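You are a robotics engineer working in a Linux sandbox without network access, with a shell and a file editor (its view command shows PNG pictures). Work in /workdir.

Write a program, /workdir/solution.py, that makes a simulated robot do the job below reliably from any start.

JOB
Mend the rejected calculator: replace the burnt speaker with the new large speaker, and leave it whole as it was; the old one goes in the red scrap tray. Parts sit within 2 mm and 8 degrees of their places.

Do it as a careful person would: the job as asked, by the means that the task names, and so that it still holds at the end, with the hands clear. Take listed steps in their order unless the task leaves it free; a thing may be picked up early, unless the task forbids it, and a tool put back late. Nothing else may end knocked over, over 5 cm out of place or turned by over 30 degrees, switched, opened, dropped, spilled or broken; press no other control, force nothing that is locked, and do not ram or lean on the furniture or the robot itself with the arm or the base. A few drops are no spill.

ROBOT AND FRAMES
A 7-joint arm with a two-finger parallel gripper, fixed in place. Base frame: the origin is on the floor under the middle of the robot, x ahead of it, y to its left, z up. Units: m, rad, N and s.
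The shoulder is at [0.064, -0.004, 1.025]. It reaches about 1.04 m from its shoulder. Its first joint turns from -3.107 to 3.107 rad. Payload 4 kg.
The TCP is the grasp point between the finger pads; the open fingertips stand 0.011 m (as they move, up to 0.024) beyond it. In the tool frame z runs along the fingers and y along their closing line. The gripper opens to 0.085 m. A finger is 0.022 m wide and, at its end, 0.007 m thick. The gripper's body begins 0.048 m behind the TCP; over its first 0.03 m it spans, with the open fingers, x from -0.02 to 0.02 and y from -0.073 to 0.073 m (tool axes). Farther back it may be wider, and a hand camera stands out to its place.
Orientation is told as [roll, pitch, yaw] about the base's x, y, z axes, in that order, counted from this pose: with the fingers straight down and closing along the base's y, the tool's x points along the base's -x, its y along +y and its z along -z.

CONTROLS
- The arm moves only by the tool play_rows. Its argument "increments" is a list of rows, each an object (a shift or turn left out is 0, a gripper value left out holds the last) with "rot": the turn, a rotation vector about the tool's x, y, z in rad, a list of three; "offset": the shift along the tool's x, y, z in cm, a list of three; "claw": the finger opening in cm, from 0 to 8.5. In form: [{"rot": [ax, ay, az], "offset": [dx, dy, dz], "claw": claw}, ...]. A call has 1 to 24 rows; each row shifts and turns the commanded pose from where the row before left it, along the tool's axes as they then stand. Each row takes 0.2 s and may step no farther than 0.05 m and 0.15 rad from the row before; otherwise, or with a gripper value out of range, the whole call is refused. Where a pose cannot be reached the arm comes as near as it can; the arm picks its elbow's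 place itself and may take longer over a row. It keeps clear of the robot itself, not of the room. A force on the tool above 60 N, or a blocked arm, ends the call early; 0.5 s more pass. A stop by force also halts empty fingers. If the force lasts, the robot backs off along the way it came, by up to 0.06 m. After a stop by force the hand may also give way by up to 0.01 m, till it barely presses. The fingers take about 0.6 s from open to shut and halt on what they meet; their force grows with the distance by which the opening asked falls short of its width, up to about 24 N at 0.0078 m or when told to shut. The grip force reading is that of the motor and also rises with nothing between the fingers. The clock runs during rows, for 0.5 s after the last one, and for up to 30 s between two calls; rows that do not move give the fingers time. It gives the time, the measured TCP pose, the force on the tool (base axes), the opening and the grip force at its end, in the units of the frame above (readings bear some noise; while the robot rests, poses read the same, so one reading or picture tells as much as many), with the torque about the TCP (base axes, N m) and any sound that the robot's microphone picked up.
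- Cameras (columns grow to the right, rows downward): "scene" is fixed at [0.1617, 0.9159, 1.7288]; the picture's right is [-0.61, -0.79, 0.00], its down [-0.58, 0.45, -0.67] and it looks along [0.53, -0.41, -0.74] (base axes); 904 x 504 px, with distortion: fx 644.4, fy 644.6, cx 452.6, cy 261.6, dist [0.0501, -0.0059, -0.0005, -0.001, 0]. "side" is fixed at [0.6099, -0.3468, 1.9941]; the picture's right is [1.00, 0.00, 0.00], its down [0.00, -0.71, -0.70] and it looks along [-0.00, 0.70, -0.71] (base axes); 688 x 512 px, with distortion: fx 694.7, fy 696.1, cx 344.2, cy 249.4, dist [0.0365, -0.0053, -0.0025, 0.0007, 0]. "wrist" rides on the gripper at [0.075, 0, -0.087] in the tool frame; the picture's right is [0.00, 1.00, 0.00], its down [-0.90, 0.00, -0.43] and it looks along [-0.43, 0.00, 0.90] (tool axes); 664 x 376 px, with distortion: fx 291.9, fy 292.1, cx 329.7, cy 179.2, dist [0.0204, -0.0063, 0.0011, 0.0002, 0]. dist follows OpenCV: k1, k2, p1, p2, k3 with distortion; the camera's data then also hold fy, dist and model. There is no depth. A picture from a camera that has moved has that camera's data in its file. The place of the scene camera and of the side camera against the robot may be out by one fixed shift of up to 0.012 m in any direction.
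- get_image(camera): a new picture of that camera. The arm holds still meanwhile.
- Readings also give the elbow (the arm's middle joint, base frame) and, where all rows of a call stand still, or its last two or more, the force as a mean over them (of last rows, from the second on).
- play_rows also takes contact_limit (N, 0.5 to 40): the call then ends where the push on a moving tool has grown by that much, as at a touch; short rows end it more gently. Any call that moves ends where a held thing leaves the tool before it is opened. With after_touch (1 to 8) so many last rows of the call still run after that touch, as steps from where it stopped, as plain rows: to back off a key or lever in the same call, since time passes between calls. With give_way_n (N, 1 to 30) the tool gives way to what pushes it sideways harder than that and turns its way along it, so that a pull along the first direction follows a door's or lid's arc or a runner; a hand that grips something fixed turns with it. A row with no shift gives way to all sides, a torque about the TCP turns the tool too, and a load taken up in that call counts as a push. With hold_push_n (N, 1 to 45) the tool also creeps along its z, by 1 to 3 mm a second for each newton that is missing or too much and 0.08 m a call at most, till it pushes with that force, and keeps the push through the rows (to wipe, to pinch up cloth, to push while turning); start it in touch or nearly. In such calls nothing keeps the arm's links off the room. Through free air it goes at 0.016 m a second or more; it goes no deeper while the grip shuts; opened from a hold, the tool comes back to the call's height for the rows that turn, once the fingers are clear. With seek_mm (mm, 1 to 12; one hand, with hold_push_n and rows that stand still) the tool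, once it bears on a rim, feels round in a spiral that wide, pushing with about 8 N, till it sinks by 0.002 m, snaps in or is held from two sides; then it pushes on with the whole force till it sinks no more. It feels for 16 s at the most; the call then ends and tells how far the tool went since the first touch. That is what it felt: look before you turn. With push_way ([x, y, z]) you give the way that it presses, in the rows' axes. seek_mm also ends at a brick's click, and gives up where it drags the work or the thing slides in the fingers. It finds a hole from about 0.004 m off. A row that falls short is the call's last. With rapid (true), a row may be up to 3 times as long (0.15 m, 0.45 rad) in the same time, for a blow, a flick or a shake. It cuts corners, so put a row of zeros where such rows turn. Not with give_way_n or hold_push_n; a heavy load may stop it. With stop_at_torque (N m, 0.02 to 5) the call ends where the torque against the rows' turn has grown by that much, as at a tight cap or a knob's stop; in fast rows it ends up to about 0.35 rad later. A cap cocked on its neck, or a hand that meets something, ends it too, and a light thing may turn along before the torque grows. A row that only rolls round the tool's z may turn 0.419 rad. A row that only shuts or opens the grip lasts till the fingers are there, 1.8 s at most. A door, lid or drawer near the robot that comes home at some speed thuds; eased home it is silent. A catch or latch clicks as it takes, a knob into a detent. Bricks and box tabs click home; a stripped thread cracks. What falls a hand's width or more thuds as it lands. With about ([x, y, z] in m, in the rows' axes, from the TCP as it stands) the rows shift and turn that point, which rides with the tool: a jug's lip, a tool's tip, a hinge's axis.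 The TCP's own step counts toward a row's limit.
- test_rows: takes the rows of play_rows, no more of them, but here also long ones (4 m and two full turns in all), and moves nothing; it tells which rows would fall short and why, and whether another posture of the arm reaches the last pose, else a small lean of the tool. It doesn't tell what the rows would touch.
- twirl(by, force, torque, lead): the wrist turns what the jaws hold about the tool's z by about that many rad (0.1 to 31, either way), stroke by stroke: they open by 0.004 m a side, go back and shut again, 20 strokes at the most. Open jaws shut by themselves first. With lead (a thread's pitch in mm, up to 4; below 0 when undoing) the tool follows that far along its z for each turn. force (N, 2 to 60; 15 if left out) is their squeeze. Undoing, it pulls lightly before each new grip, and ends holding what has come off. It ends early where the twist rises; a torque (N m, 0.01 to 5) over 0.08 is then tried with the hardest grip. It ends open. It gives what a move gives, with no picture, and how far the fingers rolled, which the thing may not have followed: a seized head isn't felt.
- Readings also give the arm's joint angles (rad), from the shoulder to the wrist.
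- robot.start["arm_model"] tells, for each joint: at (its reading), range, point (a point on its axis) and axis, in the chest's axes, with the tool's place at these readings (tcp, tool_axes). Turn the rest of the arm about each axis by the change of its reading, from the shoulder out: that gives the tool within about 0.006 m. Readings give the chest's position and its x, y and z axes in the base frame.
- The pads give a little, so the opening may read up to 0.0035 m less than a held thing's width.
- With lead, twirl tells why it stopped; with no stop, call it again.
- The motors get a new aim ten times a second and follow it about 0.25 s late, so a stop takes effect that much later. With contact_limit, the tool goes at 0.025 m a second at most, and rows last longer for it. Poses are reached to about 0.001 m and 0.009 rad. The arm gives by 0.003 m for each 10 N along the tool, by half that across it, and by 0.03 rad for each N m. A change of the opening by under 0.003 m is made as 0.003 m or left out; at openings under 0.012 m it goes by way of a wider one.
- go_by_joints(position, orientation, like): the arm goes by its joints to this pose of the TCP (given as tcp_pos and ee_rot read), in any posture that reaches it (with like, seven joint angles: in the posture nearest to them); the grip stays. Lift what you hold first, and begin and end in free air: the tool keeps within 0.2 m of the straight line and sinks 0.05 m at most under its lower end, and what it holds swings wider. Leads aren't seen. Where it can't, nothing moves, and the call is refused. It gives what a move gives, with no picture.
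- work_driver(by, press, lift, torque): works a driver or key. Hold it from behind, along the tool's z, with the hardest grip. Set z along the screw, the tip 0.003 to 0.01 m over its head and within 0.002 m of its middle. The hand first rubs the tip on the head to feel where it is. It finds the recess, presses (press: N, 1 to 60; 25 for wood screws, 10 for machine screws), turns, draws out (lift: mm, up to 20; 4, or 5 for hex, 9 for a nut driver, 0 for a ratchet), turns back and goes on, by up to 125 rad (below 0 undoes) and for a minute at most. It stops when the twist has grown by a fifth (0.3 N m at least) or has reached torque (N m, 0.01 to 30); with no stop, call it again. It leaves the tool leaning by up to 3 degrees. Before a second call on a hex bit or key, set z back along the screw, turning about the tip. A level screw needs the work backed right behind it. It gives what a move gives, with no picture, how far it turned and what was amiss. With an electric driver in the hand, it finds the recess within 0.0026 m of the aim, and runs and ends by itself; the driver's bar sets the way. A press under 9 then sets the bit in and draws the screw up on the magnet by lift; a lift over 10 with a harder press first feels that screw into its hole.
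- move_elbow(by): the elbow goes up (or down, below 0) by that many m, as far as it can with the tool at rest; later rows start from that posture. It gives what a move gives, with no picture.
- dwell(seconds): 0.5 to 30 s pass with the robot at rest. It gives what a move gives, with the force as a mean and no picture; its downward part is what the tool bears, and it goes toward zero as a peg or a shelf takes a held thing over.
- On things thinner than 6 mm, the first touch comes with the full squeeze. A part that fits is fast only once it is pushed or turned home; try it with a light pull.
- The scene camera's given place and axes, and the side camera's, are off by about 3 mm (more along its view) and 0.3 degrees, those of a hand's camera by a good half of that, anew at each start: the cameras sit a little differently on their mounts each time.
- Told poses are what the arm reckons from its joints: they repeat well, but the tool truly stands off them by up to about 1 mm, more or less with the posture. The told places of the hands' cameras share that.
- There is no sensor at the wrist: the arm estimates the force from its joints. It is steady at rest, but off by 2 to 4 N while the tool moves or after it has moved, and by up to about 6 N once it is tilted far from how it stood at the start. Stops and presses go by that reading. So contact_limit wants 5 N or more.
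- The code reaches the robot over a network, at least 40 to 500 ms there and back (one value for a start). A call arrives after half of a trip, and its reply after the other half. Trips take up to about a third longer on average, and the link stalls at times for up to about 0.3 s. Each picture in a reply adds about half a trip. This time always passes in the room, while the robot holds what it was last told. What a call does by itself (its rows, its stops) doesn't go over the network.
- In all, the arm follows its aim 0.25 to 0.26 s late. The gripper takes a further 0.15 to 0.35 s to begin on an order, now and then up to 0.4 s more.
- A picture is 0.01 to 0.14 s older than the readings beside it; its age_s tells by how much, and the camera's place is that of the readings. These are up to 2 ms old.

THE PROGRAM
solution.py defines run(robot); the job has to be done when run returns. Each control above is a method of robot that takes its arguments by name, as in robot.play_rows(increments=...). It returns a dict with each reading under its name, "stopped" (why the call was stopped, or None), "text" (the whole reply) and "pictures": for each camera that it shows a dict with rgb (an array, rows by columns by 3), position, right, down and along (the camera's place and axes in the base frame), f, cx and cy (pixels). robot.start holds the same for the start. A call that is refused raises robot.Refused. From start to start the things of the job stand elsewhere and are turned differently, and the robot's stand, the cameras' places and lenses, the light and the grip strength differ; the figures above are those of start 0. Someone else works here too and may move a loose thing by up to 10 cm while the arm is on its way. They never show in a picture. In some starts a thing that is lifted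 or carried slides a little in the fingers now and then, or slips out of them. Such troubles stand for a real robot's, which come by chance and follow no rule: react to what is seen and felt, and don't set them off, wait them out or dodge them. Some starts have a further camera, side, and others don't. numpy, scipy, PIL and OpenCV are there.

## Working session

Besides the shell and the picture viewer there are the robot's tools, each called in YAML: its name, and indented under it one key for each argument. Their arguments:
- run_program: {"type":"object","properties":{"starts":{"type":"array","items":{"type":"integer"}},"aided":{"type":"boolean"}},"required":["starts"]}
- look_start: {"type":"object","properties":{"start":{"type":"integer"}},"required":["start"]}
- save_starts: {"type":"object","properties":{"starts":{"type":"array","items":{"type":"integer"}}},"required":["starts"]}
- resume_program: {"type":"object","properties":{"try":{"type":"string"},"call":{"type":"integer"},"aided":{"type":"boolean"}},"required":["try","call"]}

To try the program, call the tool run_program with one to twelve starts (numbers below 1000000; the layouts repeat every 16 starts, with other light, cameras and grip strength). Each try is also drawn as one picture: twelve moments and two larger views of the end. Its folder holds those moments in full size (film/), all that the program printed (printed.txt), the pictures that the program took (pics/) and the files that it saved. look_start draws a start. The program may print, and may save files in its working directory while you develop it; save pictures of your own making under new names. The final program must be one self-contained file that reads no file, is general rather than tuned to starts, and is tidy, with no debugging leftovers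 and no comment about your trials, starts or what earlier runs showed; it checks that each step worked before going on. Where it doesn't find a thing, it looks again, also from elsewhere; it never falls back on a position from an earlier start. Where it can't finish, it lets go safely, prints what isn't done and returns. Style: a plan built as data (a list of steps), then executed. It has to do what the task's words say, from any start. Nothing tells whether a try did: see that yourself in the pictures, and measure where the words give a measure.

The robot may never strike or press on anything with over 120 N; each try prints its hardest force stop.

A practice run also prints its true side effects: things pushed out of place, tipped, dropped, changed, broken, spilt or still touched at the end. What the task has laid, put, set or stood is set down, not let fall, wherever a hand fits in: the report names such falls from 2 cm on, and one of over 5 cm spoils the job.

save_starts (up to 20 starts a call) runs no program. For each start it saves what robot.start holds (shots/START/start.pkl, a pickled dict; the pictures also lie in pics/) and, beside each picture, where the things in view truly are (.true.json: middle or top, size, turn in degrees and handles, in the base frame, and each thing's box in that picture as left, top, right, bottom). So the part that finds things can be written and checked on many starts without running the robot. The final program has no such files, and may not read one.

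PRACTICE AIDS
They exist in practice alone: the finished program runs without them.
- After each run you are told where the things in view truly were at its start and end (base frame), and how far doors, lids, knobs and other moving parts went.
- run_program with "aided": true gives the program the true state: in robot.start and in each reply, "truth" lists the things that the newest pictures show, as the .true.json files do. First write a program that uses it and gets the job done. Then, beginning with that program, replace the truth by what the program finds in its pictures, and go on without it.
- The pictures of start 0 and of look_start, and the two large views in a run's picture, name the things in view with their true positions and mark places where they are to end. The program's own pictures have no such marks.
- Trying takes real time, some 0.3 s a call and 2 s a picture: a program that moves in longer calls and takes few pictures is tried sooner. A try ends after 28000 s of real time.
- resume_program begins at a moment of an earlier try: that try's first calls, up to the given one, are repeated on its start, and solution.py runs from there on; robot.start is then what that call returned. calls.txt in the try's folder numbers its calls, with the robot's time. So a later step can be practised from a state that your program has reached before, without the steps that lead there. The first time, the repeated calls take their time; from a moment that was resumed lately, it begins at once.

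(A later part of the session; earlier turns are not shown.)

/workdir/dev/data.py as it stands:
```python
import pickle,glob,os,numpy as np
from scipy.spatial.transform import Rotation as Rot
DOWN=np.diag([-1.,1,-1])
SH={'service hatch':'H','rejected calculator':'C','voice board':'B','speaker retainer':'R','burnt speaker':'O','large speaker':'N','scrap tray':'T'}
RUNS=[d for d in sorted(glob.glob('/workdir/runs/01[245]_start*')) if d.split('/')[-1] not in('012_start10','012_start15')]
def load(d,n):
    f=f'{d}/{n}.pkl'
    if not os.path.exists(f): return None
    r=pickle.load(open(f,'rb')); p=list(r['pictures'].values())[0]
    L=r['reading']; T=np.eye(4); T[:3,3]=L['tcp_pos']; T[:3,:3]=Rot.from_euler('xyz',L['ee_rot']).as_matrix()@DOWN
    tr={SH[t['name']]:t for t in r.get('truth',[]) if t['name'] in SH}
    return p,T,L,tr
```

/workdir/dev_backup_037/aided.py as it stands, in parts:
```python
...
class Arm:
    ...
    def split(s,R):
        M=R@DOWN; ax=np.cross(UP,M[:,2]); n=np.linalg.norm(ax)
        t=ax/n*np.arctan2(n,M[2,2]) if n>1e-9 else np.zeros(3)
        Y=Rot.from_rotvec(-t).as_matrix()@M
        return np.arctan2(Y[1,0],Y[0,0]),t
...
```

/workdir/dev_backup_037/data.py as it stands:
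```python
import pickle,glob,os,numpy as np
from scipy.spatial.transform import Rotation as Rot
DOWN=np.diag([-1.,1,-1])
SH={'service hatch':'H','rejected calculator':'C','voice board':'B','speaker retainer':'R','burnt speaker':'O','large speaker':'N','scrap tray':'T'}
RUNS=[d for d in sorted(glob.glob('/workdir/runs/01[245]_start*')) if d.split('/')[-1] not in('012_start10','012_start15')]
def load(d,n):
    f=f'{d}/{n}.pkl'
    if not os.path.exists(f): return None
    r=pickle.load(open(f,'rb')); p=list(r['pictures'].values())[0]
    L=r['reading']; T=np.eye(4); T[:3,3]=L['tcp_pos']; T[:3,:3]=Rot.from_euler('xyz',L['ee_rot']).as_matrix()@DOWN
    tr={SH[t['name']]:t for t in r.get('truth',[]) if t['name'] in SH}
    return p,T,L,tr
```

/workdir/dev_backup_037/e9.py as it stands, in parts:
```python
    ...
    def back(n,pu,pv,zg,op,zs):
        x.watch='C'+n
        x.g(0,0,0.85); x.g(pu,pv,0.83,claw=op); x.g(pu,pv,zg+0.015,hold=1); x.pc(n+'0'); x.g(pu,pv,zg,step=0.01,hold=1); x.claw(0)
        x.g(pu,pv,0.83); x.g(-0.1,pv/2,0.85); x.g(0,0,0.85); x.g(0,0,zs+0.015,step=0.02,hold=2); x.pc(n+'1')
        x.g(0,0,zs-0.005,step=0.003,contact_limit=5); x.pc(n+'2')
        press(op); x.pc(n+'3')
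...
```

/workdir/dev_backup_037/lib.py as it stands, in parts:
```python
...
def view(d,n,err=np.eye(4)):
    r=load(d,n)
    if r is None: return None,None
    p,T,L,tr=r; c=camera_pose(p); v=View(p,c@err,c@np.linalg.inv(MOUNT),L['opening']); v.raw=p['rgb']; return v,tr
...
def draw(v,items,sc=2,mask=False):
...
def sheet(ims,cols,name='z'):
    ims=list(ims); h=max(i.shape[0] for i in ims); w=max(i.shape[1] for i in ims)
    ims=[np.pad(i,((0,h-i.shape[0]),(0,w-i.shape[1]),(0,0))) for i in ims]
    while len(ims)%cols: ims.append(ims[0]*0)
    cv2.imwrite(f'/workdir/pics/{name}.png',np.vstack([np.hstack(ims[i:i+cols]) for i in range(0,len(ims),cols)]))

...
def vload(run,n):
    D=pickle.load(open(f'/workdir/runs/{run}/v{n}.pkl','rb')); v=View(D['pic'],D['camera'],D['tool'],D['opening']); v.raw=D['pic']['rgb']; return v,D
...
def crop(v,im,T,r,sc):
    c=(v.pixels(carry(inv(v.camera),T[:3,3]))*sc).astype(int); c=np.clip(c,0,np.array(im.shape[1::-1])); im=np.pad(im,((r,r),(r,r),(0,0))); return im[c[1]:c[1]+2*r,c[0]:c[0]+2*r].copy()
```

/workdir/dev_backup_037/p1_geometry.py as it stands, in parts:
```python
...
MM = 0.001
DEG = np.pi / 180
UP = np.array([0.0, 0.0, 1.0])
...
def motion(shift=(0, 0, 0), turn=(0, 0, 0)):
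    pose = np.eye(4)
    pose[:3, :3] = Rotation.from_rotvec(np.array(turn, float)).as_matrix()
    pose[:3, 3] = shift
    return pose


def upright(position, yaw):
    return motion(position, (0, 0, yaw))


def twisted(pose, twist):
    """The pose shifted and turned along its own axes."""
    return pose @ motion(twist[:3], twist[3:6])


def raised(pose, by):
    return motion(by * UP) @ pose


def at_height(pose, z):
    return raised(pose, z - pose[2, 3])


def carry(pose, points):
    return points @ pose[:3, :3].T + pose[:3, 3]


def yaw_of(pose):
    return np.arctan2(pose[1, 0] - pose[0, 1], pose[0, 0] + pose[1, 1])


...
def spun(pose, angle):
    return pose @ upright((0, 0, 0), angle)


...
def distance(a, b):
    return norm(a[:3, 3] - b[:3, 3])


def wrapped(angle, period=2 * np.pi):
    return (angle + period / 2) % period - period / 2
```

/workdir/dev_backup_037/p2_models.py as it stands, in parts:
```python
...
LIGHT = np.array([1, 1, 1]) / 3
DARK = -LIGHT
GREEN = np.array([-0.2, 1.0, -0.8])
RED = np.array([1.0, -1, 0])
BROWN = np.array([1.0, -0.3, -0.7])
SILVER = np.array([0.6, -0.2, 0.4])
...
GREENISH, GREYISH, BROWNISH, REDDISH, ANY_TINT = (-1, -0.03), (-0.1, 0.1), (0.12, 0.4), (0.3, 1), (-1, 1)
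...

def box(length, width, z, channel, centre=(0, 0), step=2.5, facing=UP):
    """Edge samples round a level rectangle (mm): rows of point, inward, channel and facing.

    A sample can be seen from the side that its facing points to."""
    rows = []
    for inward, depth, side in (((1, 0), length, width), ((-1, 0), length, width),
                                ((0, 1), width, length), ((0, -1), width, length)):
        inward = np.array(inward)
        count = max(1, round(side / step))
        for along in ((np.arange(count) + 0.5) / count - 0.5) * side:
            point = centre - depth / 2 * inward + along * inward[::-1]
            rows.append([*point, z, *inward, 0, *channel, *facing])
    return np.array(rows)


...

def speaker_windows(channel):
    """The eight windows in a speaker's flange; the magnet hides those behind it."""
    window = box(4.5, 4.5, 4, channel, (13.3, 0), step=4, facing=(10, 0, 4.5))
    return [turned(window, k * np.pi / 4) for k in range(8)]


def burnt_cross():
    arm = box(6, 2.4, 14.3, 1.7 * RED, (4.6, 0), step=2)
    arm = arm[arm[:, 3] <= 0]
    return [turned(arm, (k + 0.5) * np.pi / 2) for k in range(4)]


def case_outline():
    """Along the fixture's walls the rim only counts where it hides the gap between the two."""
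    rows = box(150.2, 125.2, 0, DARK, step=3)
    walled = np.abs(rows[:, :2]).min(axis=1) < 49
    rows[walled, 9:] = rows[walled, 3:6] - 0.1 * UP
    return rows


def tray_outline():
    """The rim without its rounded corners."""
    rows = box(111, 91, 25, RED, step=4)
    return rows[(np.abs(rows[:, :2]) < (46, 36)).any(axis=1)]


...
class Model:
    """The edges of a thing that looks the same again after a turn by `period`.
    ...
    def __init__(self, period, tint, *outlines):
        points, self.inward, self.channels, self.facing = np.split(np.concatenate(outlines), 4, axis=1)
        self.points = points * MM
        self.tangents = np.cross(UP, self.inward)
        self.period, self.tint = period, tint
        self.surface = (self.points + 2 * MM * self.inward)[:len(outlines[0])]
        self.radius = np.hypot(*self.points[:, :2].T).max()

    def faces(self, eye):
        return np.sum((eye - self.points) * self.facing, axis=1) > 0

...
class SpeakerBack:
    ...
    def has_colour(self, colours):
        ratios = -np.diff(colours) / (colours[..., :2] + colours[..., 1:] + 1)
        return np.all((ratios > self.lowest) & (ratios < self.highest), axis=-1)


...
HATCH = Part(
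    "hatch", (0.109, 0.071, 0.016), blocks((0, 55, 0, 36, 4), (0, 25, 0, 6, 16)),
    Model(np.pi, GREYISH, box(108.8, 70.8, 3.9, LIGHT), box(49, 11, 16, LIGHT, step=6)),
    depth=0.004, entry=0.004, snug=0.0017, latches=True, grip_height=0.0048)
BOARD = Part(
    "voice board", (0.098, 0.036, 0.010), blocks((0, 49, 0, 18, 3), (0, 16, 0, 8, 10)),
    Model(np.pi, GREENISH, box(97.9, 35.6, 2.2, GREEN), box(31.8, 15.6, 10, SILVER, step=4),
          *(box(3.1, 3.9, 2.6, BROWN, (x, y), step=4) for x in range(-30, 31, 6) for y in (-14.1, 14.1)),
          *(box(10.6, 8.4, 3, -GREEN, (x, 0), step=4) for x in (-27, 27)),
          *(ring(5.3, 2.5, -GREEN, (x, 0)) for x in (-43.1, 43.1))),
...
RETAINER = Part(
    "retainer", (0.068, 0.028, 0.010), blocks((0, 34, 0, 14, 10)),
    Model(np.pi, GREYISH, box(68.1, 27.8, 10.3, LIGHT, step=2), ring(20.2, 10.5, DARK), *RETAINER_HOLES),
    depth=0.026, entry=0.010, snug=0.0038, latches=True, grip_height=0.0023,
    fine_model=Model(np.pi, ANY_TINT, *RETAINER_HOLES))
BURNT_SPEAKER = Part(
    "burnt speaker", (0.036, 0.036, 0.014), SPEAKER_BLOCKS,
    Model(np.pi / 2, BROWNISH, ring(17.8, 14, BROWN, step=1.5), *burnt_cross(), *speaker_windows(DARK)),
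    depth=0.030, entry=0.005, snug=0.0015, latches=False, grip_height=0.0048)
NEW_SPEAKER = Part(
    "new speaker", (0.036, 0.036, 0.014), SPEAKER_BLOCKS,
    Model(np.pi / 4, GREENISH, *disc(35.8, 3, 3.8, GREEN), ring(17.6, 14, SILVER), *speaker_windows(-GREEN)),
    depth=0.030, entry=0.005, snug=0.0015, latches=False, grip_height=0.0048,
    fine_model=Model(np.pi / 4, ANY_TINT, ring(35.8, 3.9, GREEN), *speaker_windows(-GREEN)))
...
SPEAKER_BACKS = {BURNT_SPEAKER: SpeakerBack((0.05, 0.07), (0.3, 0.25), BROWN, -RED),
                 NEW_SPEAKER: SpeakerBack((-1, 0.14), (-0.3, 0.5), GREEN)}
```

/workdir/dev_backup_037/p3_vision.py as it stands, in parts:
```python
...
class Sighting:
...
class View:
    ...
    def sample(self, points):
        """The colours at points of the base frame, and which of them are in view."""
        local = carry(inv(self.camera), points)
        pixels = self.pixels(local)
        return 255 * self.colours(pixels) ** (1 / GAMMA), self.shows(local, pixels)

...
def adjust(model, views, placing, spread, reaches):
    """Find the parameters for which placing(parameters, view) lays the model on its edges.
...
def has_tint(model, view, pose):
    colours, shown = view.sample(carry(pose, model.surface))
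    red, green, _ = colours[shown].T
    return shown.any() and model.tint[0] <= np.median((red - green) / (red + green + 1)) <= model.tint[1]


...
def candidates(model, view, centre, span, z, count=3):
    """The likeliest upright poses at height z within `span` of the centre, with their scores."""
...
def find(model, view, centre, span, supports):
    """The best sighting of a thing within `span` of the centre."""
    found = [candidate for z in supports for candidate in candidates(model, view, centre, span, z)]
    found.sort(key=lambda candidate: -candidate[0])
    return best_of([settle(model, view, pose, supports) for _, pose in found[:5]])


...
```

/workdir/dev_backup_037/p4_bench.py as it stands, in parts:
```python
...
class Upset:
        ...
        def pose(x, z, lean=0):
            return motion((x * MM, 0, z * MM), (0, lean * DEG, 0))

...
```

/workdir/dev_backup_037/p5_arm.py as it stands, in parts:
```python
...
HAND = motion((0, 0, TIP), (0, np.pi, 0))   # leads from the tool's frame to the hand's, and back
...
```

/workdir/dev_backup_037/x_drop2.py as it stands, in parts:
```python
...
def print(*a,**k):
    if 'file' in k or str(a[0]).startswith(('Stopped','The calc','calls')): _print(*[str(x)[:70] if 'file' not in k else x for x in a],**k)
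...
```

```bash
cd /workdir; python3 - <<'E'
import glob,re
for d in sorted(glob.glob('runs/0*')):
    try: L=open(d+'/log.txt').read().splitlines()
    except: continue
    if any(' SAB ' in l for l in L): continue
    step=''
    for i,l in enumerate(L):
        if ' STEP ' in l: step=l.split('STEP')[1]
        if 'EXC Dropped' in l:
            print(d[5:],step,'|',L[i-1][:75])
            for m in L[i+1:i+40]:
                if ' resight ' in m or 'EXC' in m: print('      ->',m[:110]); break
E
ls runs | tail -3; python3 -c "
import pickle;S=pickle.load(open('/workdir/dev/tumbleset.pkl','rb'));print(len(S));print(next(t for *_,t in S if t))"
```

```text
017_start102  take the retainer out |  88  119.9    arm (-180.1,53.1,14.9 y-77.0 l-1.0,-0.1) lag 0.0 F[-0.7  0.1 
      ->  92  123.6  resight retainer False (-149.5,41.9,-40.0 y-64.1 l-0.0,-0.0) 
018_start101  take the voice board out | 346  353.4    arm (-86.0,-19.4,16.7 y-31.6 l0.1,-0.4) lag 0.0 F[ 0.9  0.6 -
      -> 350  356.9  resight voice board False (8.7,-52.3,8.5 y-21.3 l11.1,-8.8) 
018_start103  take the hatch off | 150  153.9    arm (14.1,-54.2,20.9 y-90.0 l1.7,0.1) lag 0.0 F[ 0.5 -1.3  0.
      -> 160  169.8  resight hatch False (-37.7,-34.7,-33.4 y-93.0 l-12.4,9.0) 
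019_start107  take the voice board out |  66   81.2    arm (-196.2,-56.3,16.2 y-75.0 l-0.0,-0.3) lag 0.0 F[ 1.  -0.4
      ->  70   84.3  resight voice board False (-195.1,-47.1,-36.0 y-88.4 l-0.0,-0.0)  TRUE(-194.8,-47.6,-35.5 y-88.1 l
020_start117  take the retainer out |  89  119.4    arm (-216.1,64.8,-28.6 y-90.1 l0.2,-0.0) lag 0.0 F[0.2 0.3 1.
      ->  93  123.2  resight retainer False (-215.5,63.5,-40.0 y-90.2 l0.0,-0.0) 
020_start117  put the retainer back | 179  221.1    arm (-77.7,23.1,15.3 y-31.8 l0.2,0.1) lag 0.0 F[ 0.4  0.4 -1.
      -> 183  224.8  resight retainer False (-115.8,18.9,-40.0 y-90.8 l0.0,-0.0) 
027_start123  take the voice board out |  66   92.8    arm (-159.7,-44.8,17.3 y-60.1 l-0.4,-0.1) lag 0.0 F[ 1.8 -0.5
      ->  83  132.0 EXC Unfinished the voice board is nowhere to be seen
029_start123  take the voice board out |  53  230.3    arm (-270.9,-76.8,90.3 y-66.7 l0.9,8.3) lag 0.0 F[ 0.4 -1.5 -
      ->  68  273.8 EXC Moved the voice board has tumbled over
029_start123  take the voice board out | 104  378.2    arm (-281.4,-74.3,62.1 y179.1 l0.6,19.2) lag 0.0 F[ 1.2 -1.4 
      -> 119  419.6 EXC Moved the voice board has tumbled over
036_start134  take the retainer out |  90  136.3    arm (-212.7,65.3,14.5 y-89.9 l0.0,-0.2) lag 0.0 F[-0.8 -1.3  
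      ->  95  141.7  resight retainer False (-189.6,56.8,-40.0 y-80.6 l0.0,-0.0) 
036_start134  take the retainer out | 106  157.5    arm (-212.3,64.9,-29.0 y-89.7 l0.0,-0.1) lag 0.0 F[-0.5 -1.5 
      -> 110  161.9  resight retainer False (-212.3,64.5,-40.0 y-89.7 l0.0,-0.0) 
036_start145  put the new speaker in | 124  168.7    arm (0.3,0.4,17.8 y0.1 l0.1,-0.4) lag 0.0 F[-0.4  2.4 -0.8] o
      -> 142  201.1 EXC Moved the new speaker has tumbled over
037_start146  take the hatch off |  44   57.4    arm (-123.0,-35.7,17.3 y-65.7 l-0.3,-0.1) lag 0.0 F[-1.3 -1.2
      ->  49   61.6  resight hatch False (-97.7,-25.1,-20.5 y-68.4 l-8.3,-9.2) 
037_start146  put the voice board back | 204  246.5    arm (-1.2,-0.7,17.2 y-0.2 l0.1,0.2) lag 0.0 F[-0.4 -2.8  0.2]
      -> 221  284.4 EXC Unfinished the voice board is nowhere to be seen
037_start157  take the hatch off |  42   59.0    arm (-168.4,-47.9,17.4 y-90.0 l-0.0,0.2) lag 0.0 F[-0.3  0.6 
      ->  47   63.3  resight hatch False (-165.4,-45.9,-40.0 y-87.7 l-0.0,0.0) 
038_start7
038_start8
038_start9
69
{'name': 'burnt speaker', 'centre': [0.633, 0.38, 0.776], 'size': [0.036, 0.036, 0.014], 'yaw': 116.0, 'tilt': 131, 'foot_top_z': [0.752, 0.799]}
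```

```bash
cd /workdir; cat > dev/u1.py <<'E'
exec(open('/workdir/dev/lib.py').read())
S=pickle.load(open('/workdir/dev/tumbleset.pkl','rb'))
for i,(run,n,name,t) in enumerate(S):
    v,D=vload(run,n)
    c=None if t is None else np.round(carry(inv(D['case']),np.array(t['centre']))*1e3).astype(int)
    print(i,run[:3]+'_'+run[9:],n,name[:3],c,t and t.get('tilt'),t and round(wrapped(t['yaw']-yaw_of(D['case'])/DEG,360)),end=' | ')
E
python3 dev/u1.py; nproc
```

```text
0 023_0 41 bur [219  21 -23] 131 161 | 1 023_1 42 bur [208 -11 -32] 180 104 | 2 023_4 48 new [ 27 -15 -16] 131 -78 | 3 025_2 37 bur [160  -4 -32] 180 -168 | 4 025_2 43 bur [142  22 -32] 180 135 | 5 025_2 49 bur [137  18 -32] 180 57 | 6 025_2 55 bur [180  85 -32] 180 56 | 7 025_2 61 bur [197  78 -27] 131 74 | 8 025_5 37 bur [177 -17 -31] 180 -128 | 9 025_5 43 bur [148   1 -31] 180 180 | 10 025_5 49 bur [151   6 -31] 180 149 | 11 025_5 55 bur [148   5 -31] 180 135 | 12 025_5 61 bur [187  75 -31] 180 136 | 13 025_5 97 bur [151   5 -31] 180 93 | 14 025_7 37 bur [-289  -77  -32] 180 -174 | 15 025_7 43 bur [-318  -81  -32] 180 -96 | 16 025_7 49 bur [-323  -82  -32] 180 60 | 17 025_7 55 bur [-322  -78  -32] 180 -172 | 18 025_7 61 bur [-324  -81  -32] 180 -7 | 19 026_2 32 bur [158  -5 -32] 180 -152 | 20 026_2 43 bur [261 -14 -28] 180 -138 | 21 026_2 55 new [168 -89 -32] 180 10 | 22 026_2 61 new [162 -74 -28] 130 45 | 23 026_7 32 bur [-289  -76  -32] 180 -170 | 24 026_7 41 bur [190  48 -28] 180 -115 | 25 026_7 53 new [173 -90 -32] 180 -5 | 26 026_7 59 new [159 -76 -28] 130 27 | 27 027_123 20 voi None None None | 28 029_123 11 voi [-328  -82  -34] 180 4 | 29 029_123 17 voi [-266  -31  -34] 180 74 | 30 029_123 23 voi [-315  -75  -34] 180 179 | 31 029_123 29 voi [-250  -78  -34] 180 180 | 32 029_123 35 voi [-325  -79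  -34] 180 -176 | 33 032_5 23 voi [-254  -57  -34] 180 79 | 34 032_7 23 voi [-253  -67  -34] 180 68 | 35 033_3 26 voi [-252  -60  -35] 180 70 | 36 033_6 23 voi [-254  -60  -34] 180 72 | 37 033_9 23 voi [-249  -57  -34] 180 73 | 38 034_0 38 bur [232  31 -23] 131 -97 | 39 034_0 47 new [ 32 -12 -17] 131 -22 | 40 034_1 38 bur [272 -44 -28] 180 111 | 41 034_10 49 new [118 -23 -32] 180 150 | 42 034_10 55 new [158 -74 -28] 130 78 | 43 034_2 57 new [133 -25 -32] 180 50 | 44 034_2 63 new [158 -75 -28] 130 -7 | 45 034_4 38 bur [110   1 -31] 180 -100 | 46 034_4 50 bur [186  32 -27] 180 -100 | 47 034_4 61 new [ 26 -14 -20] 178 169 | 48 034_4 91 new [ 27 -15 -20] 178 169 | 49 034_5 41 bur [ -7   1 -21] 180 128 | 50 034_5 50 bur [276 -28 -27] 180 -147 | 51 034_8 38 bur [107   4 -22] 39 9 | 52 036_145 36 new None None None | 53 037_146 53 voi None None None | 54 038_0 57 ret [  8 -18 -16] 38 1 | 55 038_1 36 new [113 -26 -32] 180 158 | 56 038_1 42 new [-289   51  -27] 131 -62 | 57 038_1 66 new [-109   14  -28] 12 -122 | 58 038_11 40 new [  5  -4 -17] 131 47 | 59 038_12 40 new [-25  14 -18] 130 43 | 60 038_2 36 new [103 -28 -20] 54 125 | 61 038_3 40 new [ 32 -22 -19] 130 88 | 62 038_5 39 new [ -7   4 -22] 180 -7 | 63 038_5 45 new [153 -73 -26] 131 -118 | 64 038_6 36 new [127 -43 -32] 180 -149 | 65 038_6 42 new [166 -68 -27] 131 111 | 66 038_8 87 ret [-216   60  -25] 90 153 | 67 038_9 36 new [104 -31 -21] 45 -13 | 68 038_9 44 new [ 36 -14 -10] 61 -14 | 2
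```

```bash
cd /workdir; cat > dev/u2.py <<'E'
exec(open('/workdir/dev/lib.py').read())
S=pickle.load(open('/workdir/dev/tumbleset.pkl','rb'))
ims=[]
for i in (53,54,59,61,66,68,49,27):
    run,n,name,t=S[i]
    for k in (4,3):
        v,D=vload(run,n-k)
        P=motion(t['centre']) if t else D['places'][name]
        if i==53: P=raised(D['case'],-0.015)
        ims.append(crop(v,draw(v,[],2),P,150,2))
sheet(ims,4)
E
python3 dev/u2.py
```

```text
(no output)
```

View /workdir/pics/z.png

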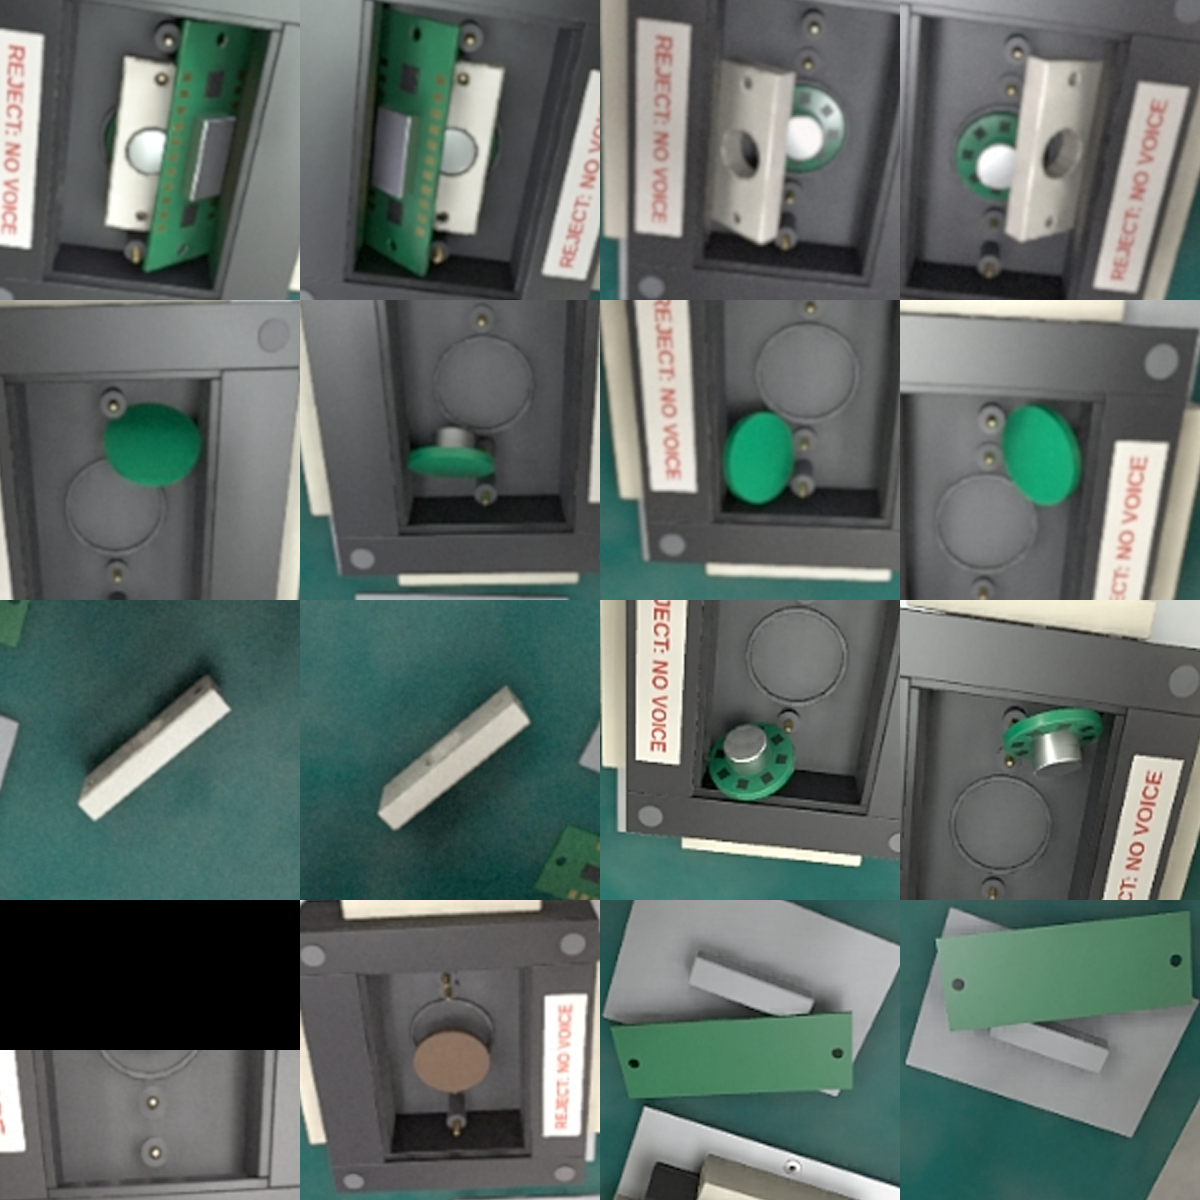

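```bash
cd /workdir; python3 - <<'E'
import re
p='dev/p2_models.py'; s=open(p).read()
a=s.index('def box('); b=s.index('def speaker_windows')
s=s[:a]+'''# An edge sample is a row of five vectors: its point (mm), the way into the face that it bounds, its colour
# channel, that face's normal, and a further side that it has to be seen from.
POINT, INWARD, CHANNEL, NORMAL, FACING = range(5)


def box(length, width, z, channel, centre=(0, 0), step=2.5, facing=UP):
    """Edge samples round a level rectangle."""
    rows = []
    for inward, depth, side in (((1, 0), length, width), ((-1, 0), length, width),
                                ((0, 1), width, length), ((0, -1), width, length)):
        inward = np.array(inward)
        count = max(1, round(side / step))
        for along in ((np.arange(count) + 0.5) / count - 0.5) * side:
            point = centre - depth / 2 * inward + along * inward[::-1]
            rows.append([(*point, z), (*inward, 0), channel, UP, facing])
    return np.array(rows)


def ring(diameter, z, channel, centre=(0, 0), step=2.0):
    angles = np.linspace(0, 2 * np.pi, round(np.pi * diameter / step), endpoint=False)
    return np.array([[(*(centre + diameter / 2 * out), z), (*-out, 0), channel, UP, UP]
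                     for out in np.stack([np.cos(angles), np.sin(angles)], 1)])


def disc(diameter, low, high, channel):
    """A thick disc shows its upper edge on the far side, and a lower one on the near side."""
    far, near = ring(diameter, high, channel), ring(diameter, low, channel)
    far[:, FACING], near[:, FACING] = far[:, INWARD], -near[:, INWARD]
    return [far, near]


def underside(outline):
    """The same outline on the foot of a thing, seen from below."""
    rows = outline * (1, 1, -1)
    rows[:, POINT, 2], rows[:, CHANNEL] = 0, outline[:, CHANNEL]
    return rows


def slab(outline):
    """The silhouette of a slab with this top: the edges between a face in view and one that is not."""
    top, side = outline.copy(), outline.copy()
    top[:, FACING] = outline[:, INWARD]
    side[:, INWARD], side[:, NORMAL], side[:, FACING] = -UP, -outline[:, INWARD], -UP
    return [top, side, underside(top), underside(side)]


def turned(outline, angle):
    rows = carry(upright((0, 0, 0), angle), outline)
    rows[:, CHANNEL] = outline[:, CHANNEL]
    return rows


'''+s[b:]
s=s.replace("arm = arm[arm[:, 3] <= 0]","arm = arm[arm[:, INWARD, 0] <= 0]")
s=s.replace("""    walled = np.abs(rows[:, :2]).min(axis=1) < 49
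    rows[walled, 9:] = rows[walled, 3:6] - 0.1 * UP""","""    walled = np.abs(rows[:, POINT, :2]).min(axis=1) < 49
    rows[walled, FACING] = rows[walled, INWARD] - 0.1 * UP""")
s=s.replace("rows[(np.abs(rows[:, :2]) < (46, 36))","rows[(np.abs(rows[:, POINT, :2]) < (46, 36))")
s=s.replace("""        points, self.inward, self.channels, self.facing = np.split(np.concatenate(outlines), 4, axis=1)
        self.points = points * MM
        self.tangents = np.cross(UP, self.inward)""","""        points, self.inward, self.channels, self.normals, self.facing = np.concatenate(outlines).swapaxes(0, 1)
        self.points = points * MM
        self.tangents = np.cross(self.normals, self.inward)""")
s=s.replace("""        return np.sum((eye - self.points) * self.facing, axis=1) > 0""","""        return np.all(np.sum((eye - self.points) * (self.normals, self.facing), axis=2) > 0, axis=0)""")
open(p,'w').write(s)
E
cat > dev/u3.py <<'E'
exec(open('/workdir/dev/lib.py').read())
import time
S=pickle.load(open('/workdir/dev/tumbleset.pkl','rb'))
PART={p.name:p for p in (HATCH,BOARD,RETAINER,BURNT_SPEAKER,NEW_SPEAKER)}
BOARD_TOP=[box(31.8, 15.6, 10, SILVER, step=4),
          *(box(3.1, 3.9, 2.6, BROWN, (x, y), step=4) for x in range(-30, 31, 6) for y in (-14.1, 14.1)),
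          *(box(10.6, 8.4, 3, -GREEN, (x, 0), step=4) for x in (-27, 27))]
BH=[ring(5.3, 2.5, -GREEN, (x, 0)) for x in (-43.1, 43.1)]
RH=[ring(20.2, 10, DARK), *(ring(5, 10, DARK, (x, 0), step=2) for x in (-28.5, 28.5))]
WHOLE={BOARD:[Model(np.pi,ANY_TINT,*slab(box(97.9,35.6,2.2,GREEN,step=4)),*BOARD_TOP,*BH,*map(underside,BH))],
 RETAINER:[Model(np.pi,ANY_TINT,*slab(box(68.1,27.8,10.2,LIGHT,step=3)),*RH,*map(underside,RH))],
 NEW_SPEAKER:[Model(np.pi/4,ANY_TINT,*slab(ring(35.8,3.9,GREEN)),ring(17.6,14,SILVER),*speaker_windows(-GREEN))],
 BURNT_SPEAKER:[Model(np.pi/2,ANY_TINT,*slab(ring(35.8,3.9,c)),ring(17.8, 14, BROWN, step=1.5), *burnt_cross(), *speaker_windows(DARK)) for c in (BROWN,-RED)]}
def blobs_of(back,views,near):
    ticks = 0.004 * np.arange(-40, 41)
    grid = near + np.stack(np.meshgrid(ticks, ticks, 0.004 * np.arange(14)), -1)
    votes = sum(shown & back.has_colour(colours) for colours, shown in (view.sample(grid) for view in views))
    blobs = gaussian_filter(votes ** 2.0, 1.5) - gaussian_filter(votes ** 2.0, (5, 5, 1.5))
    out=[]
    for _ in range(3):
        middle = grid.reshape(-1, 3)[blobs.argmax()]
        blobs[norm(grid - middle, axis=-1) < 0.03] = -np.inf
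        out.append(motion(middle))
    return out
def load_case(i):
    run,n,name,t=S[i]; VD=[vload(run,m) for m in range(n-4,n+1)]; views=[v for v,_ in VD]; D=VD[0][1]; part=PART[name]
    near=at_height(views[0].tool@HAND,D['case'][2,3]-0.032)
    return part,views,D,near,t
def sup(part,D):
    z=D['case'][2,3]; return [z-0.04,z-0.036,z-part.depth,z]
if __name__=='__main__':
  out={}
  for i in range(len(S)):
    part,views,D,near,t=load_case(i); t0=time.time()
    seeds=[find(part.model,v,(v.tool@HAND)[:2,3],0.25,sup(part,D)).pose for v in views]
    bl=blobs_of(SPEAKER_BACKS[part],views,near[:3,3]) if part in SPEAKER_BACKS else []
    out[i]=(seeds,bl)
    if t: print(i,part.name[:3],[int(norm(carry(s,0.005*UP)-t['centre'])*1e3) for s in seeds],[int(norm(s[:3,3]-t['centre'])*1e3) for s in bl],f'{time.time()-t0:.0f}s',end=' | ',flush=True)
  pickle.dump(out,open('/workdir/dev/seeds.pkl','wb'))
E
python3 dev/u3.py
```

```text
0 bur [93, 247, 221, 94, 133] [11, 19, 112] 10s | 1 bur [52, 61, 252, 320, 53] [3, 29, 44] 10s | 2 new [26, 289, 27, 18, 163] [6, 34, 28] 7s | 3 bur [60, 59, 103, 278, 195] [2, 29, 59] 10s | 4 bur [83, 84, 154, 84, 84] [2, 29, 53] 10s | 5 bur [78, 78, 102, 80, 168] [1, 29, 53] 10s | 6 bur [151, 150, 179, 151, 70] [2, 31, 61] 11s | 7 bur [96, 264, 195, 153, 55] [5, 84, 25] 10s | 8 bur [74, 75, 122, 298, 74] [1, 29, 167] 11s | 9 bur [81, 81, 111, 254, 82] [1, 29, 154] 10s | 10 bur [86, 84, 116, 251, 87] [1, 29, 165] 11s | 11 bur [84, 84, 113, 261, 85] [2, 29, 168] 11s | 12 bur [163, 162, 192, 163, 163] [3, 30, 83] 11s | 13 bur [86, 85, 115, 268, 86] [1, 31, 129] 11s | 14 bur [158, 258, 368, 388, 422] [12, 44, 136] 10s | 15 bur [271, 238, 398, 447, 451] [16, 48, 224] 10s | 16 bur [160, 224, 408, 420, 456] [16, 48, 86] 11s | 17 bur [144, 224, 406, 393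, 455] [16, 48, 112] 10s | 18 bur [249, 217, 403, 392, 457] [16, 48, 152] 11s | 19 bur [58, 56, 106, 278, 59] [2, 29, 52] 11s | 20 bur [180, 119, 187, 130, 229] [2, 29, 148] 11s | 21 new [6, 6, 427, 6, 6] [1, 30, 52] 7s | 22 new [6, 4, 423, 99, 33] [8, 24, 51] 7s | 23 bur [263, 259, 256, 385, 456] [15, 47, 98] 11s | 24 bur [135, 121, 280, 196, 122] [7, 38, 84] 11s | 25 new [6, 6, 420, 7, 3] [16, 46, 21] 8s | 26 new [6, 3, 406, 131, 33] [7, 24, 50] 8s | 28 voi [282, 3, 2, 578, 683] [] 16s | 29 voi [3, 7, 2, 517, 709] [] 16s | 30 voi [2, 3, 2, 565, 751] [] 16s | 31 voi [3, 8, 2, 499, 608] [] 16s | 32 voi [275, 3, 2, 572, 760] [] 16s | 33 voi [7, 8, 2, 508, 618] [] 16s | 34 voi [7, 2, 3, 504, 625] [] 15s | 35 voi [9, 10, 4, 512, 669] [] 15s | 36 voi [8, 7, 2, 507, 693] [] 14s | 37 voi [7, 8, 3, 503, 623] [] 14s | 38 bur [149, 128, 197, 149, 148] [10, 20, 128] 8s | 39 new [8, 288, 298, 10, 407] [13, 19, 42] 6s | 40 bur [91, 85, 209, 388, 255] [7, 37, 182] 8s | 41 new [5, 6, 59, 3, 6] [17, 96, 45] 6s | 42 new [74, 1, 232, 76, 74] [8, 23, 146] 6s | 43 new [7, 7, 390, 8, 7] [4, 29, 59] 6s | 44 new [12, 5, 415, 114, 33] [9, 24, 53] 6s | 45 bur [112, 112, 68, 243, 111] [11, 43, 161] 9s | 46 bur [69, 109, 240, 275, 113] [7, 37, 97] 9s | 47 new [8, 5, 31, 5, 169] [12, 20, 43] 6s | 48 new [9, 8, 31, 5, 167] [8, 39, 25] 6s | 49 bur [164, 166, 117, 161, 166] [5, 241, 37] 9s | 50 bur [63, 63, 207, 382, 147] [7, 166, 156] 9s | 51 bur [16, 11, 70, 25, 5] [9, 38, 44] 9s | 54 ret [2, 19, 273, 93, 216] [] 15s | 
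Still running in the background as job /tmp/bash_jobs.1000/108898073d61 (pid 8608).
```

```bash
cd /workdir; tr '|' '\n' < /tmp/bash_jobs.1000/108898073d61/stdout | tail -16
cat > dev/u4.py <<'E'
__name__='x'
exec(open('/workdir/dev/u3.py').read())
SEEDS=pickle.load(open('/workdir/dev/seeds.pkl','rb'))
ANYHOW=(0.01,0.01,0.01,0.5,0.5,0.3)
def fit_all(model,views,guess,reaches):
    twist,match,seen=adjust(model,views,lambda trial,view: inv(view.camera)@twisted(guess,trial),ANYHOW,reaches)
    return Sighting(twisted(guess,twist),match,seen)
def ev(s): return s.seen*(s.match-0.35)
def find_tumbled(part,views,seeds):
    rough=[]; done=[]
    for seed in seeds:
        if any(distance(seed,d)<0.012 for d in done): continue
        done.append(seed)
        showing=[v for v in views if v.sample(seed[None,None,:3,3])[1].all()]
        if len(showing)<2: continue
        heads=np.arange(6)*np.pi/3 if part.is_round else (0,np.pi)
        for model,h,roll in product(WHOLE[part],heads,(10,50,90,130,170)):
            guess=spun(seed,h)@motion(turn=(roll*DEG,0,0))@motion(-0.002*UP)
            s=fit_all(model,showing,guess,(12,8,5,3)); s.seen*=len(showing)/len(views)
            rough.append((s,model))
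    rough.sort(key=lambda r:-ev(r[0]))
    fine=[(fit_all(m,views,s.pose,(6,4,3,2,2)),m) for s,m in rough[:6]]
    return max(fine,key=lambda r:ev(r[0]))
res={}
for i in eval(sys.argv[1]):
    part,views,D,near,t=load_case(i); t0=time.time()
    seeds,bl=SEEDS[i]
    s,m=find_tumbled(part,views,bl+[raised(p,0.004) for p in seeds])
    tilt=np.arccos(s.pose[2,2])/DEG
    print(i,part.name[:3],f'm{s.match:.2f} s{s.seen:.2f} tilt {tilt:.0f}/{t and t["tilt"]} d',t and np.round((carry(s.pose,part.size[2]/2*UP)-t['centre'])*1e3).astype(int),f'{time.time()-t0:.0f}s',flush=True)
E
(python3 dev/u4.py '[0,1,2,7,14,15,20,22,25,27,28,33,38,39]' > /tmp/a.txt &  python3 dev/u4.py 'list(range(47,69))' > /tmp/b.txt; wait); cat /tmp/a.txt /tmp/b.txt
```

```text
 54 ret [2, 19, 273, 93, 216] [] 15s 
 55 new [7, 358, 365, 5, 6] [11, 32, 63] 6s 
 56 new [81, 3, 7, 593, 594] [8, 26, 143] 6s 
 57 new [404, 143, 3, 409, 439] [108, 86, 22] 6s 
 58 new [6, 257, 23, 8, 246] [5, 36, 26] 6s 
 59 new [2, 240, 17, 15, 194] [6, 35, 188] 6s 
 60 new [155, 361, 360, 121, 153] [14, 16, 286] 6s 
 61 new [8, 4, 23, 20, 261] [9, 36, 28] 6s 
 62 new [5, 9, 21, 3, 283] [8, 31, 173] 6s 
 63 new [7, 6, 401, 125, 7] [9, 22, 51] 6s 
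 64 new [7, 376, 53, 6, 6] [3, 29, 60] 6s 
 65 new [35, 5, 423, 110, 32] [7, 31, 54] 6s 
 66 ret [122, 154, 118, 299, 507] [] 14s 
 67 new [128, 351, 362, 127, 4] [18, 12, 285] 6s 
 68 new [5, 287, 16, 11, 181] [14, 21, 30] 6s 
 0 bur m0.85 s0.14 tilt 173/131 d [-76 -55 -17] 12s
1 bur m0.80 s0.16 tilt 175/180 d [-52 -11  -6] 12s
2 new m0.59 s0.26 tilt 1/131 d [142 -77 -10] 7s
7 bur m0.64 s0.17 tilt 129/131 d [0 0 0] 14s
14 bur m0.86 s0.10 tilt 171/180 d [0 0 1] 9s
15 bur m0.87 s0.10 tilt 169/180 d [ 1 -1  1] 8s
20 bur m0.90 s0.14 tilt 177/180 d [0 0 1] 15s
22 new m0.71 s0.22 tilt 129/130 d [-1  0  1] 5s
25 new m0.98 s0.16 tilt 171/180 d [0 1 2] 4s
27 voi m0.93 s0.11 tilt 167/None d None 1s
28 voi m0.95 s0.09 tilt 179/180 d [0 1 0] 1s
33 voi m0.94 s0.11 tilt 180/180 d [0 0 0] 1s
38 bur m0.87 s0.14 tilt 132/131 d [1 0 0] 12s
39 new m0.76 s0.16 tilt 131/131 d [ 0 -1  0] 5s
47 new m0.86 s0.16 tilt 171/178 d [0 0 2] 5s
48 new m0.83 s0.16 tilt 170/178 d [-1  0  2] 5s
49 bur m0.61 s0.46 tilt 3/180 d [  45 -160  -10] 10s
50 bur m0.93 s0.14 tilt 178/180 d [0 0 0] 14s
51 bur m0.59 s0.37 tilt 39/39 d [-1  1  0] 15s
52 new m0.76 s0.16 tilt 130/None d None 6s
53 voi m0.44 s0.40 tilt 42/None d None 1s
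54 ret m0.76 s0.25 tilt 41/38 d [ 0  0 -1] 2s
55 new m0.76 s0.16 tilt 172/180 d [0 0 2] 4s
56 new m0.80 s0.12 tilt 123/131 d [ 1 -1  2] 4s
57 new m0.62 s0.19 tilt 1/12 d [ 250 -320    1] 4s
58 new m0.81 s0.16 tilt 130/131 d [0 0 1] 7s
59 new m0.58 s0.27 tilt 1/130 d [ 114 -157   -9] 6s
60 new m0.59 s0.23 tilt 0/54 d [115 -99  -7] 6s
61 new m0.82 s0.16 tilt 124/130 d [1 1 3] 5s
62 new m0.89 s0.16 tilt 170/180 d [-1  1  2] 5s
63 new m0.82 s0.20 tilt 130/131 d [-1 -1  0] 5s
64 new m0.97 s0.16 tilt 171/180 d [-1  1  3] 5s
65 new m0.66 s0.34 tilt 1/131 d [97 47 -1] 6s
66 ret m0.38 s0.21 tilt 132/90 d [  20 -163  -16] 2s
67 new m0.60 s0.24 tilt 0/45 d [124 -19  -7] 6s
68 new m0.72 s0.30 tilt 60/61 d [ 0 -1  0] 7s
```

```bash
cd /workdir; cat > dev/u5.py <<'E'
__name__='x'
exec(open('/workdir/dev/u3.py').read())
BOARD_TOP=[box(31.8, 15.6, 10, SILVER, step=4),*(box(10.6, 8.4, 3, -GREEN, (x, 0), step=4) for x in (-27, 27))]
WHOLE={BOARD:[Model(np.pi,GREENISH,*slab(box(97.9,35.6,2.2,GREEN,step=4)),*BOARD_TOP,*BH,*map(underside,BH))],
 RETAINER:[Model(np.pi,GREYISH,*slab(box(68.1,27.8,10.2,LIGHT,step=3)),*RH,*map(underside,RH))],
 NEW_SPEAKER:[Model(np.pi/4,GREENISH,*slab(ring(35.8,3.9,GREEN)),ring(17.6,14,SILVER),*speaker_windows(-GREEN))],
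 BURNT_SPEAKER:[Model(np.pi/2,(0.05,0.35),*slab(ring(35.8,3.9,c)),ring(17.8, 14, BROWN, step=1.5), *burnt_cross(), *speaker_windows(DARK)) for c in (BROWN,-RED)]}
ANYHOW=(0.01,0.01,0.01,0.5,0.5,0.3)
def fit_all(model,views,guess,reaches):
    twist,match,seen=adjust(model,views,lambda trial,view: inv(view.camera)@twisted(guess,trial),ANYHOW,reaches)
    return Sighting(twisted(guess,twist),match,seen)
def ev(s): return s.seen*(s.match-0.4)
def hints(part,views,near):
    if part.is_round: return blobs_of(SPEAKER_BACKS[part],views,near[:3,3])
    L,W,H=np.array(part.size)/MM; found=[]
    for width in (W,H):
        m=Model(np.pi,ANY_TINT,box(L,width,0,part.model.channels[0]))
        f=[c for v in views[:2] for z in (0,0.02) for c in candidates(m,v,near[:2,3],0.16,near[2,3]+z)]
        f.sort(key=lambda c:-c[0]); found+=[raised(p,-0.005) for _,p in f[:5]]
    return found
def find_tumbled(part,views,seeds):
    out=[]
    for seed in seeds:
        showing=[v for v in views if v.sample(seed[None,None,:3,3])[1].all()]
        if len(showing)<2: continue
        heads=np.arange(6)*np.pi/3 if part.is_round else (0,np.pi)
        rough=[]
        for model,h,roll in product(WHOLE[part],heads,(10,50,90,130,170)):
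            guess=spun(seed,h)@motion(turn=(roll*DEG,0,0))@motion(-0.003*UP)
            rough.append((fit_all(model,showing,guess,(12,8,5,3)),model))
        rough.sort(key=lambda r:-ev(r[0]))
        s,m=max([(fit_all(m,showing,s.pose,(6,4,3,2,2)),m) for s,m in rough[:3]],key=lambda r:ev(r[0]))
        s.match*=np.mean([has_tint(m,v,s.pose) for v in showing])>=0.5
        out.append(s)
    return max(out,key=lambda s:s.match),out
if len(sys.argv)>1:
 for i in eval(sys.argv[1]):
    part,views,D,near,t=load_case(i); t0=time.time()
    s,al=find_tumbled(part,views,hints(part,views,near))
    tilt=np.arccos(s.pose[2,2])/DEG
    d=t and np.round((carry(s.pose,part.size[2]/2*UP)-t['centre'])*1e3).astype(int)
    ok=t and norm(d)<4 and abs(tilt-t['tilt'])<12
    print(i,part.name[:3],f'm{s.match:.2f} s{s.seen:.2f} tilt {tilt:.0f}/{t and t["tilt"]}','' if ok else d,sorted([round(a.match*100) for a in al if distance(a.pose,s.pose)>0.012])[-1:],f'{time.time()-t0:.0f}s',end=' | ',flush=True)
E
(python3 dev/u5.py 'range(0,69,2)' > /tmp/a.txt &  python3 dev/u5.py 'range(1,69,2)' > /tmp/b.txt; wait); cat /tmp/a.txt /tmp/b.txt
```

```text
0 bur m0.82 s0.17 tilt 131/131  [40] 7s | 2 new m0.59 s0.20 tilt 131/131  [] 3s | 4 bur m0.84 s0.17 tilt 170/180  [0] 8s | 6 bur m0.87 s0.17 tilt 171/180  [0] 8s | 8 bur m0.92 s0.17 tilt 170/180  [45] 8s | 10 bur m0.90 s0.17 tilt 170/180  [31] 8s | 12 bur m0.92 s0.17 tilt 171/180  [47] 7s | 14 bur m0.86 s0.17 tilt 171/180  [27] 5s | 16 bur m0.85 s0.17 tilt 171/180  [31] 5s | 18 bur m0.86 s0.17 tilt 171/180  [0] 5s | 20 bur m0.90 s0.17 tilt 177/180  [23] 7s | 22 new m0.88 s0.20 tilt 129/130  [] 4s | 24 bur m0.95 s0.17 tilt 176/180  [42] 7s | 26 new m0.90 s0.20 tilt 129/130  [28] 4s | 28 voi m0.95 s0.20 tilt 179/180  [42] 4s | 30 voi m0.96 s0.24 tilt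 179/180  [60] 5s | 32 voi m0.95 s0.21 tilt 179/180  [44] 5s | 34 voi m0.95 s0.24 tilt 180/180  [41] 5s | 36 voi m0.93 s0.24 tilt 180/180  [42] 5s | 38 bur m0.87 s0.17 tilt 132/131  [0] 9s | 40 bur m0.78 s0.17 tilt 176/180  [40] 8s | 42 new m0.84 s0.20 tilt 129/130  [42] 5s | 44 new m0.89 s0.20 tilt 129/130  [20] 4s | 46 bur m0.88 s0.17 tilt 177/180  [36] 7s | 48 new m0.83 s0.20 tilt 170/178  [] 4s | 50 bur m0.93 s0.17 tilt 178/180  [33] 8s | 52 new m0.76 s0.20 tilt 130/None None [] 4s | 54 ret m0.76 s0.32 tilt 41/38  [57] 6s | 56 new m0.80 s0.20 tilt 123/131  [42] 3s | 58 new m0.81 s0.20 tilt 130/131  [] 4s | 60 new m0.41 s0.23 tilt 54/54 [-1  0 -5] [28] 4s | 62 new m0.89 s0.20 tilt 170/180  [20] 3s | 64 new m0.98 s0.15 tilt 172/180  [] 4s | 66 ret m0.52 s0.32 tilt 90/90  [44] 5s | 68 new m0.46 s0.32 tilt 84/61 [ 3 -5 -4] [32] 4s | 1 bur m0.76 s0.17 tilt 169/180 [-1  0  4] [] 6s | 3 bur m0.90 s0.17 tilt 170/180  [0] 8s | 5 bur m0.86 s0.17 tilt 170/180  [] 8s | 7 bur m0.77 s0.17 tilt 129/131  [0] 7s | 9 bur m0.89 s0.17 tilt 170/180  [44] 8s | 11 bur m0.89 s0.17 tilt 170/180  [28] 8s | 13 bur m0.90 s0.17 tilt 170/180  [0] 8s | 15 bur m0.87 s0.17 tilt 169/180  [0] 5s | 17 bur m0.87 s0.17 tilt 167/180 [ 0 -1  1] [0] 5s | 19 bur m0.87 s0.17 tilt 170/180  [0] 8s | 21 new m0.93 s0.20 tilt 171/180  [] 4s | 23 bur m0.93 s0.17 tilt 170/180  [0] 5s | 25 new m0.97 s0.20 tilt 171/180  [45] 4s | 27 voi m0.93 s0.24 tilt 167/None None [40] 5s | 29 voi m0.95 s0.23 tilt 179/180  [42] 5s | 31 voi m0.92 s0.23 tilt 179/180  [42] 5s | 33 voi m0.94 s0.24 tilt 180/180  [41] 5s | 35 voi m0.94 s0.24 tilt 180/180  [42] 5s | 37 voi m0.96 s0.24 tilt 180/180  [42] 6s | 39 new m0.76 s0.20 tilt 131/131  [] 4s | 41 new m0.89 s0.18 tilt 172/180  [47] 5s | 43 new m0.96 s0.20 tilt 171/180  [22] 5s | 45 bur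 m0.57 s0.17 tilt 174/180  [41] 9s | 47 new m0.85 s0.20 tilt 171/178  [] 4s | 49 bur m0.71 s0.17 tilt 170/180  [52] 6s | 51 bur m0.59 s0.37 tilt 40/39  [0] 9s | 53 voi m0.49 s0.37 tilt 47/None None [35] 6s | 55 new m0.76 s0.20 tilt 172/180  [33] 4s | 57 new m0.33 s0.20 tilt 168/12 [-109   60    0] [26] 2s | 59 new m0.65 s0.20 tilt 129/130  [25] 3s | 61 new m0.83 s0.20 tilt 124/130  [] 4s | 63 new m0.84 s0.20 tilt 130/131  [] 4s | 65 new m0.89 s0.20 tilt 130/131  [11] 4s | 67 new m0.41 s0.23 tilt 60/45 [-1 -1 -4] [29] 4s | 
```

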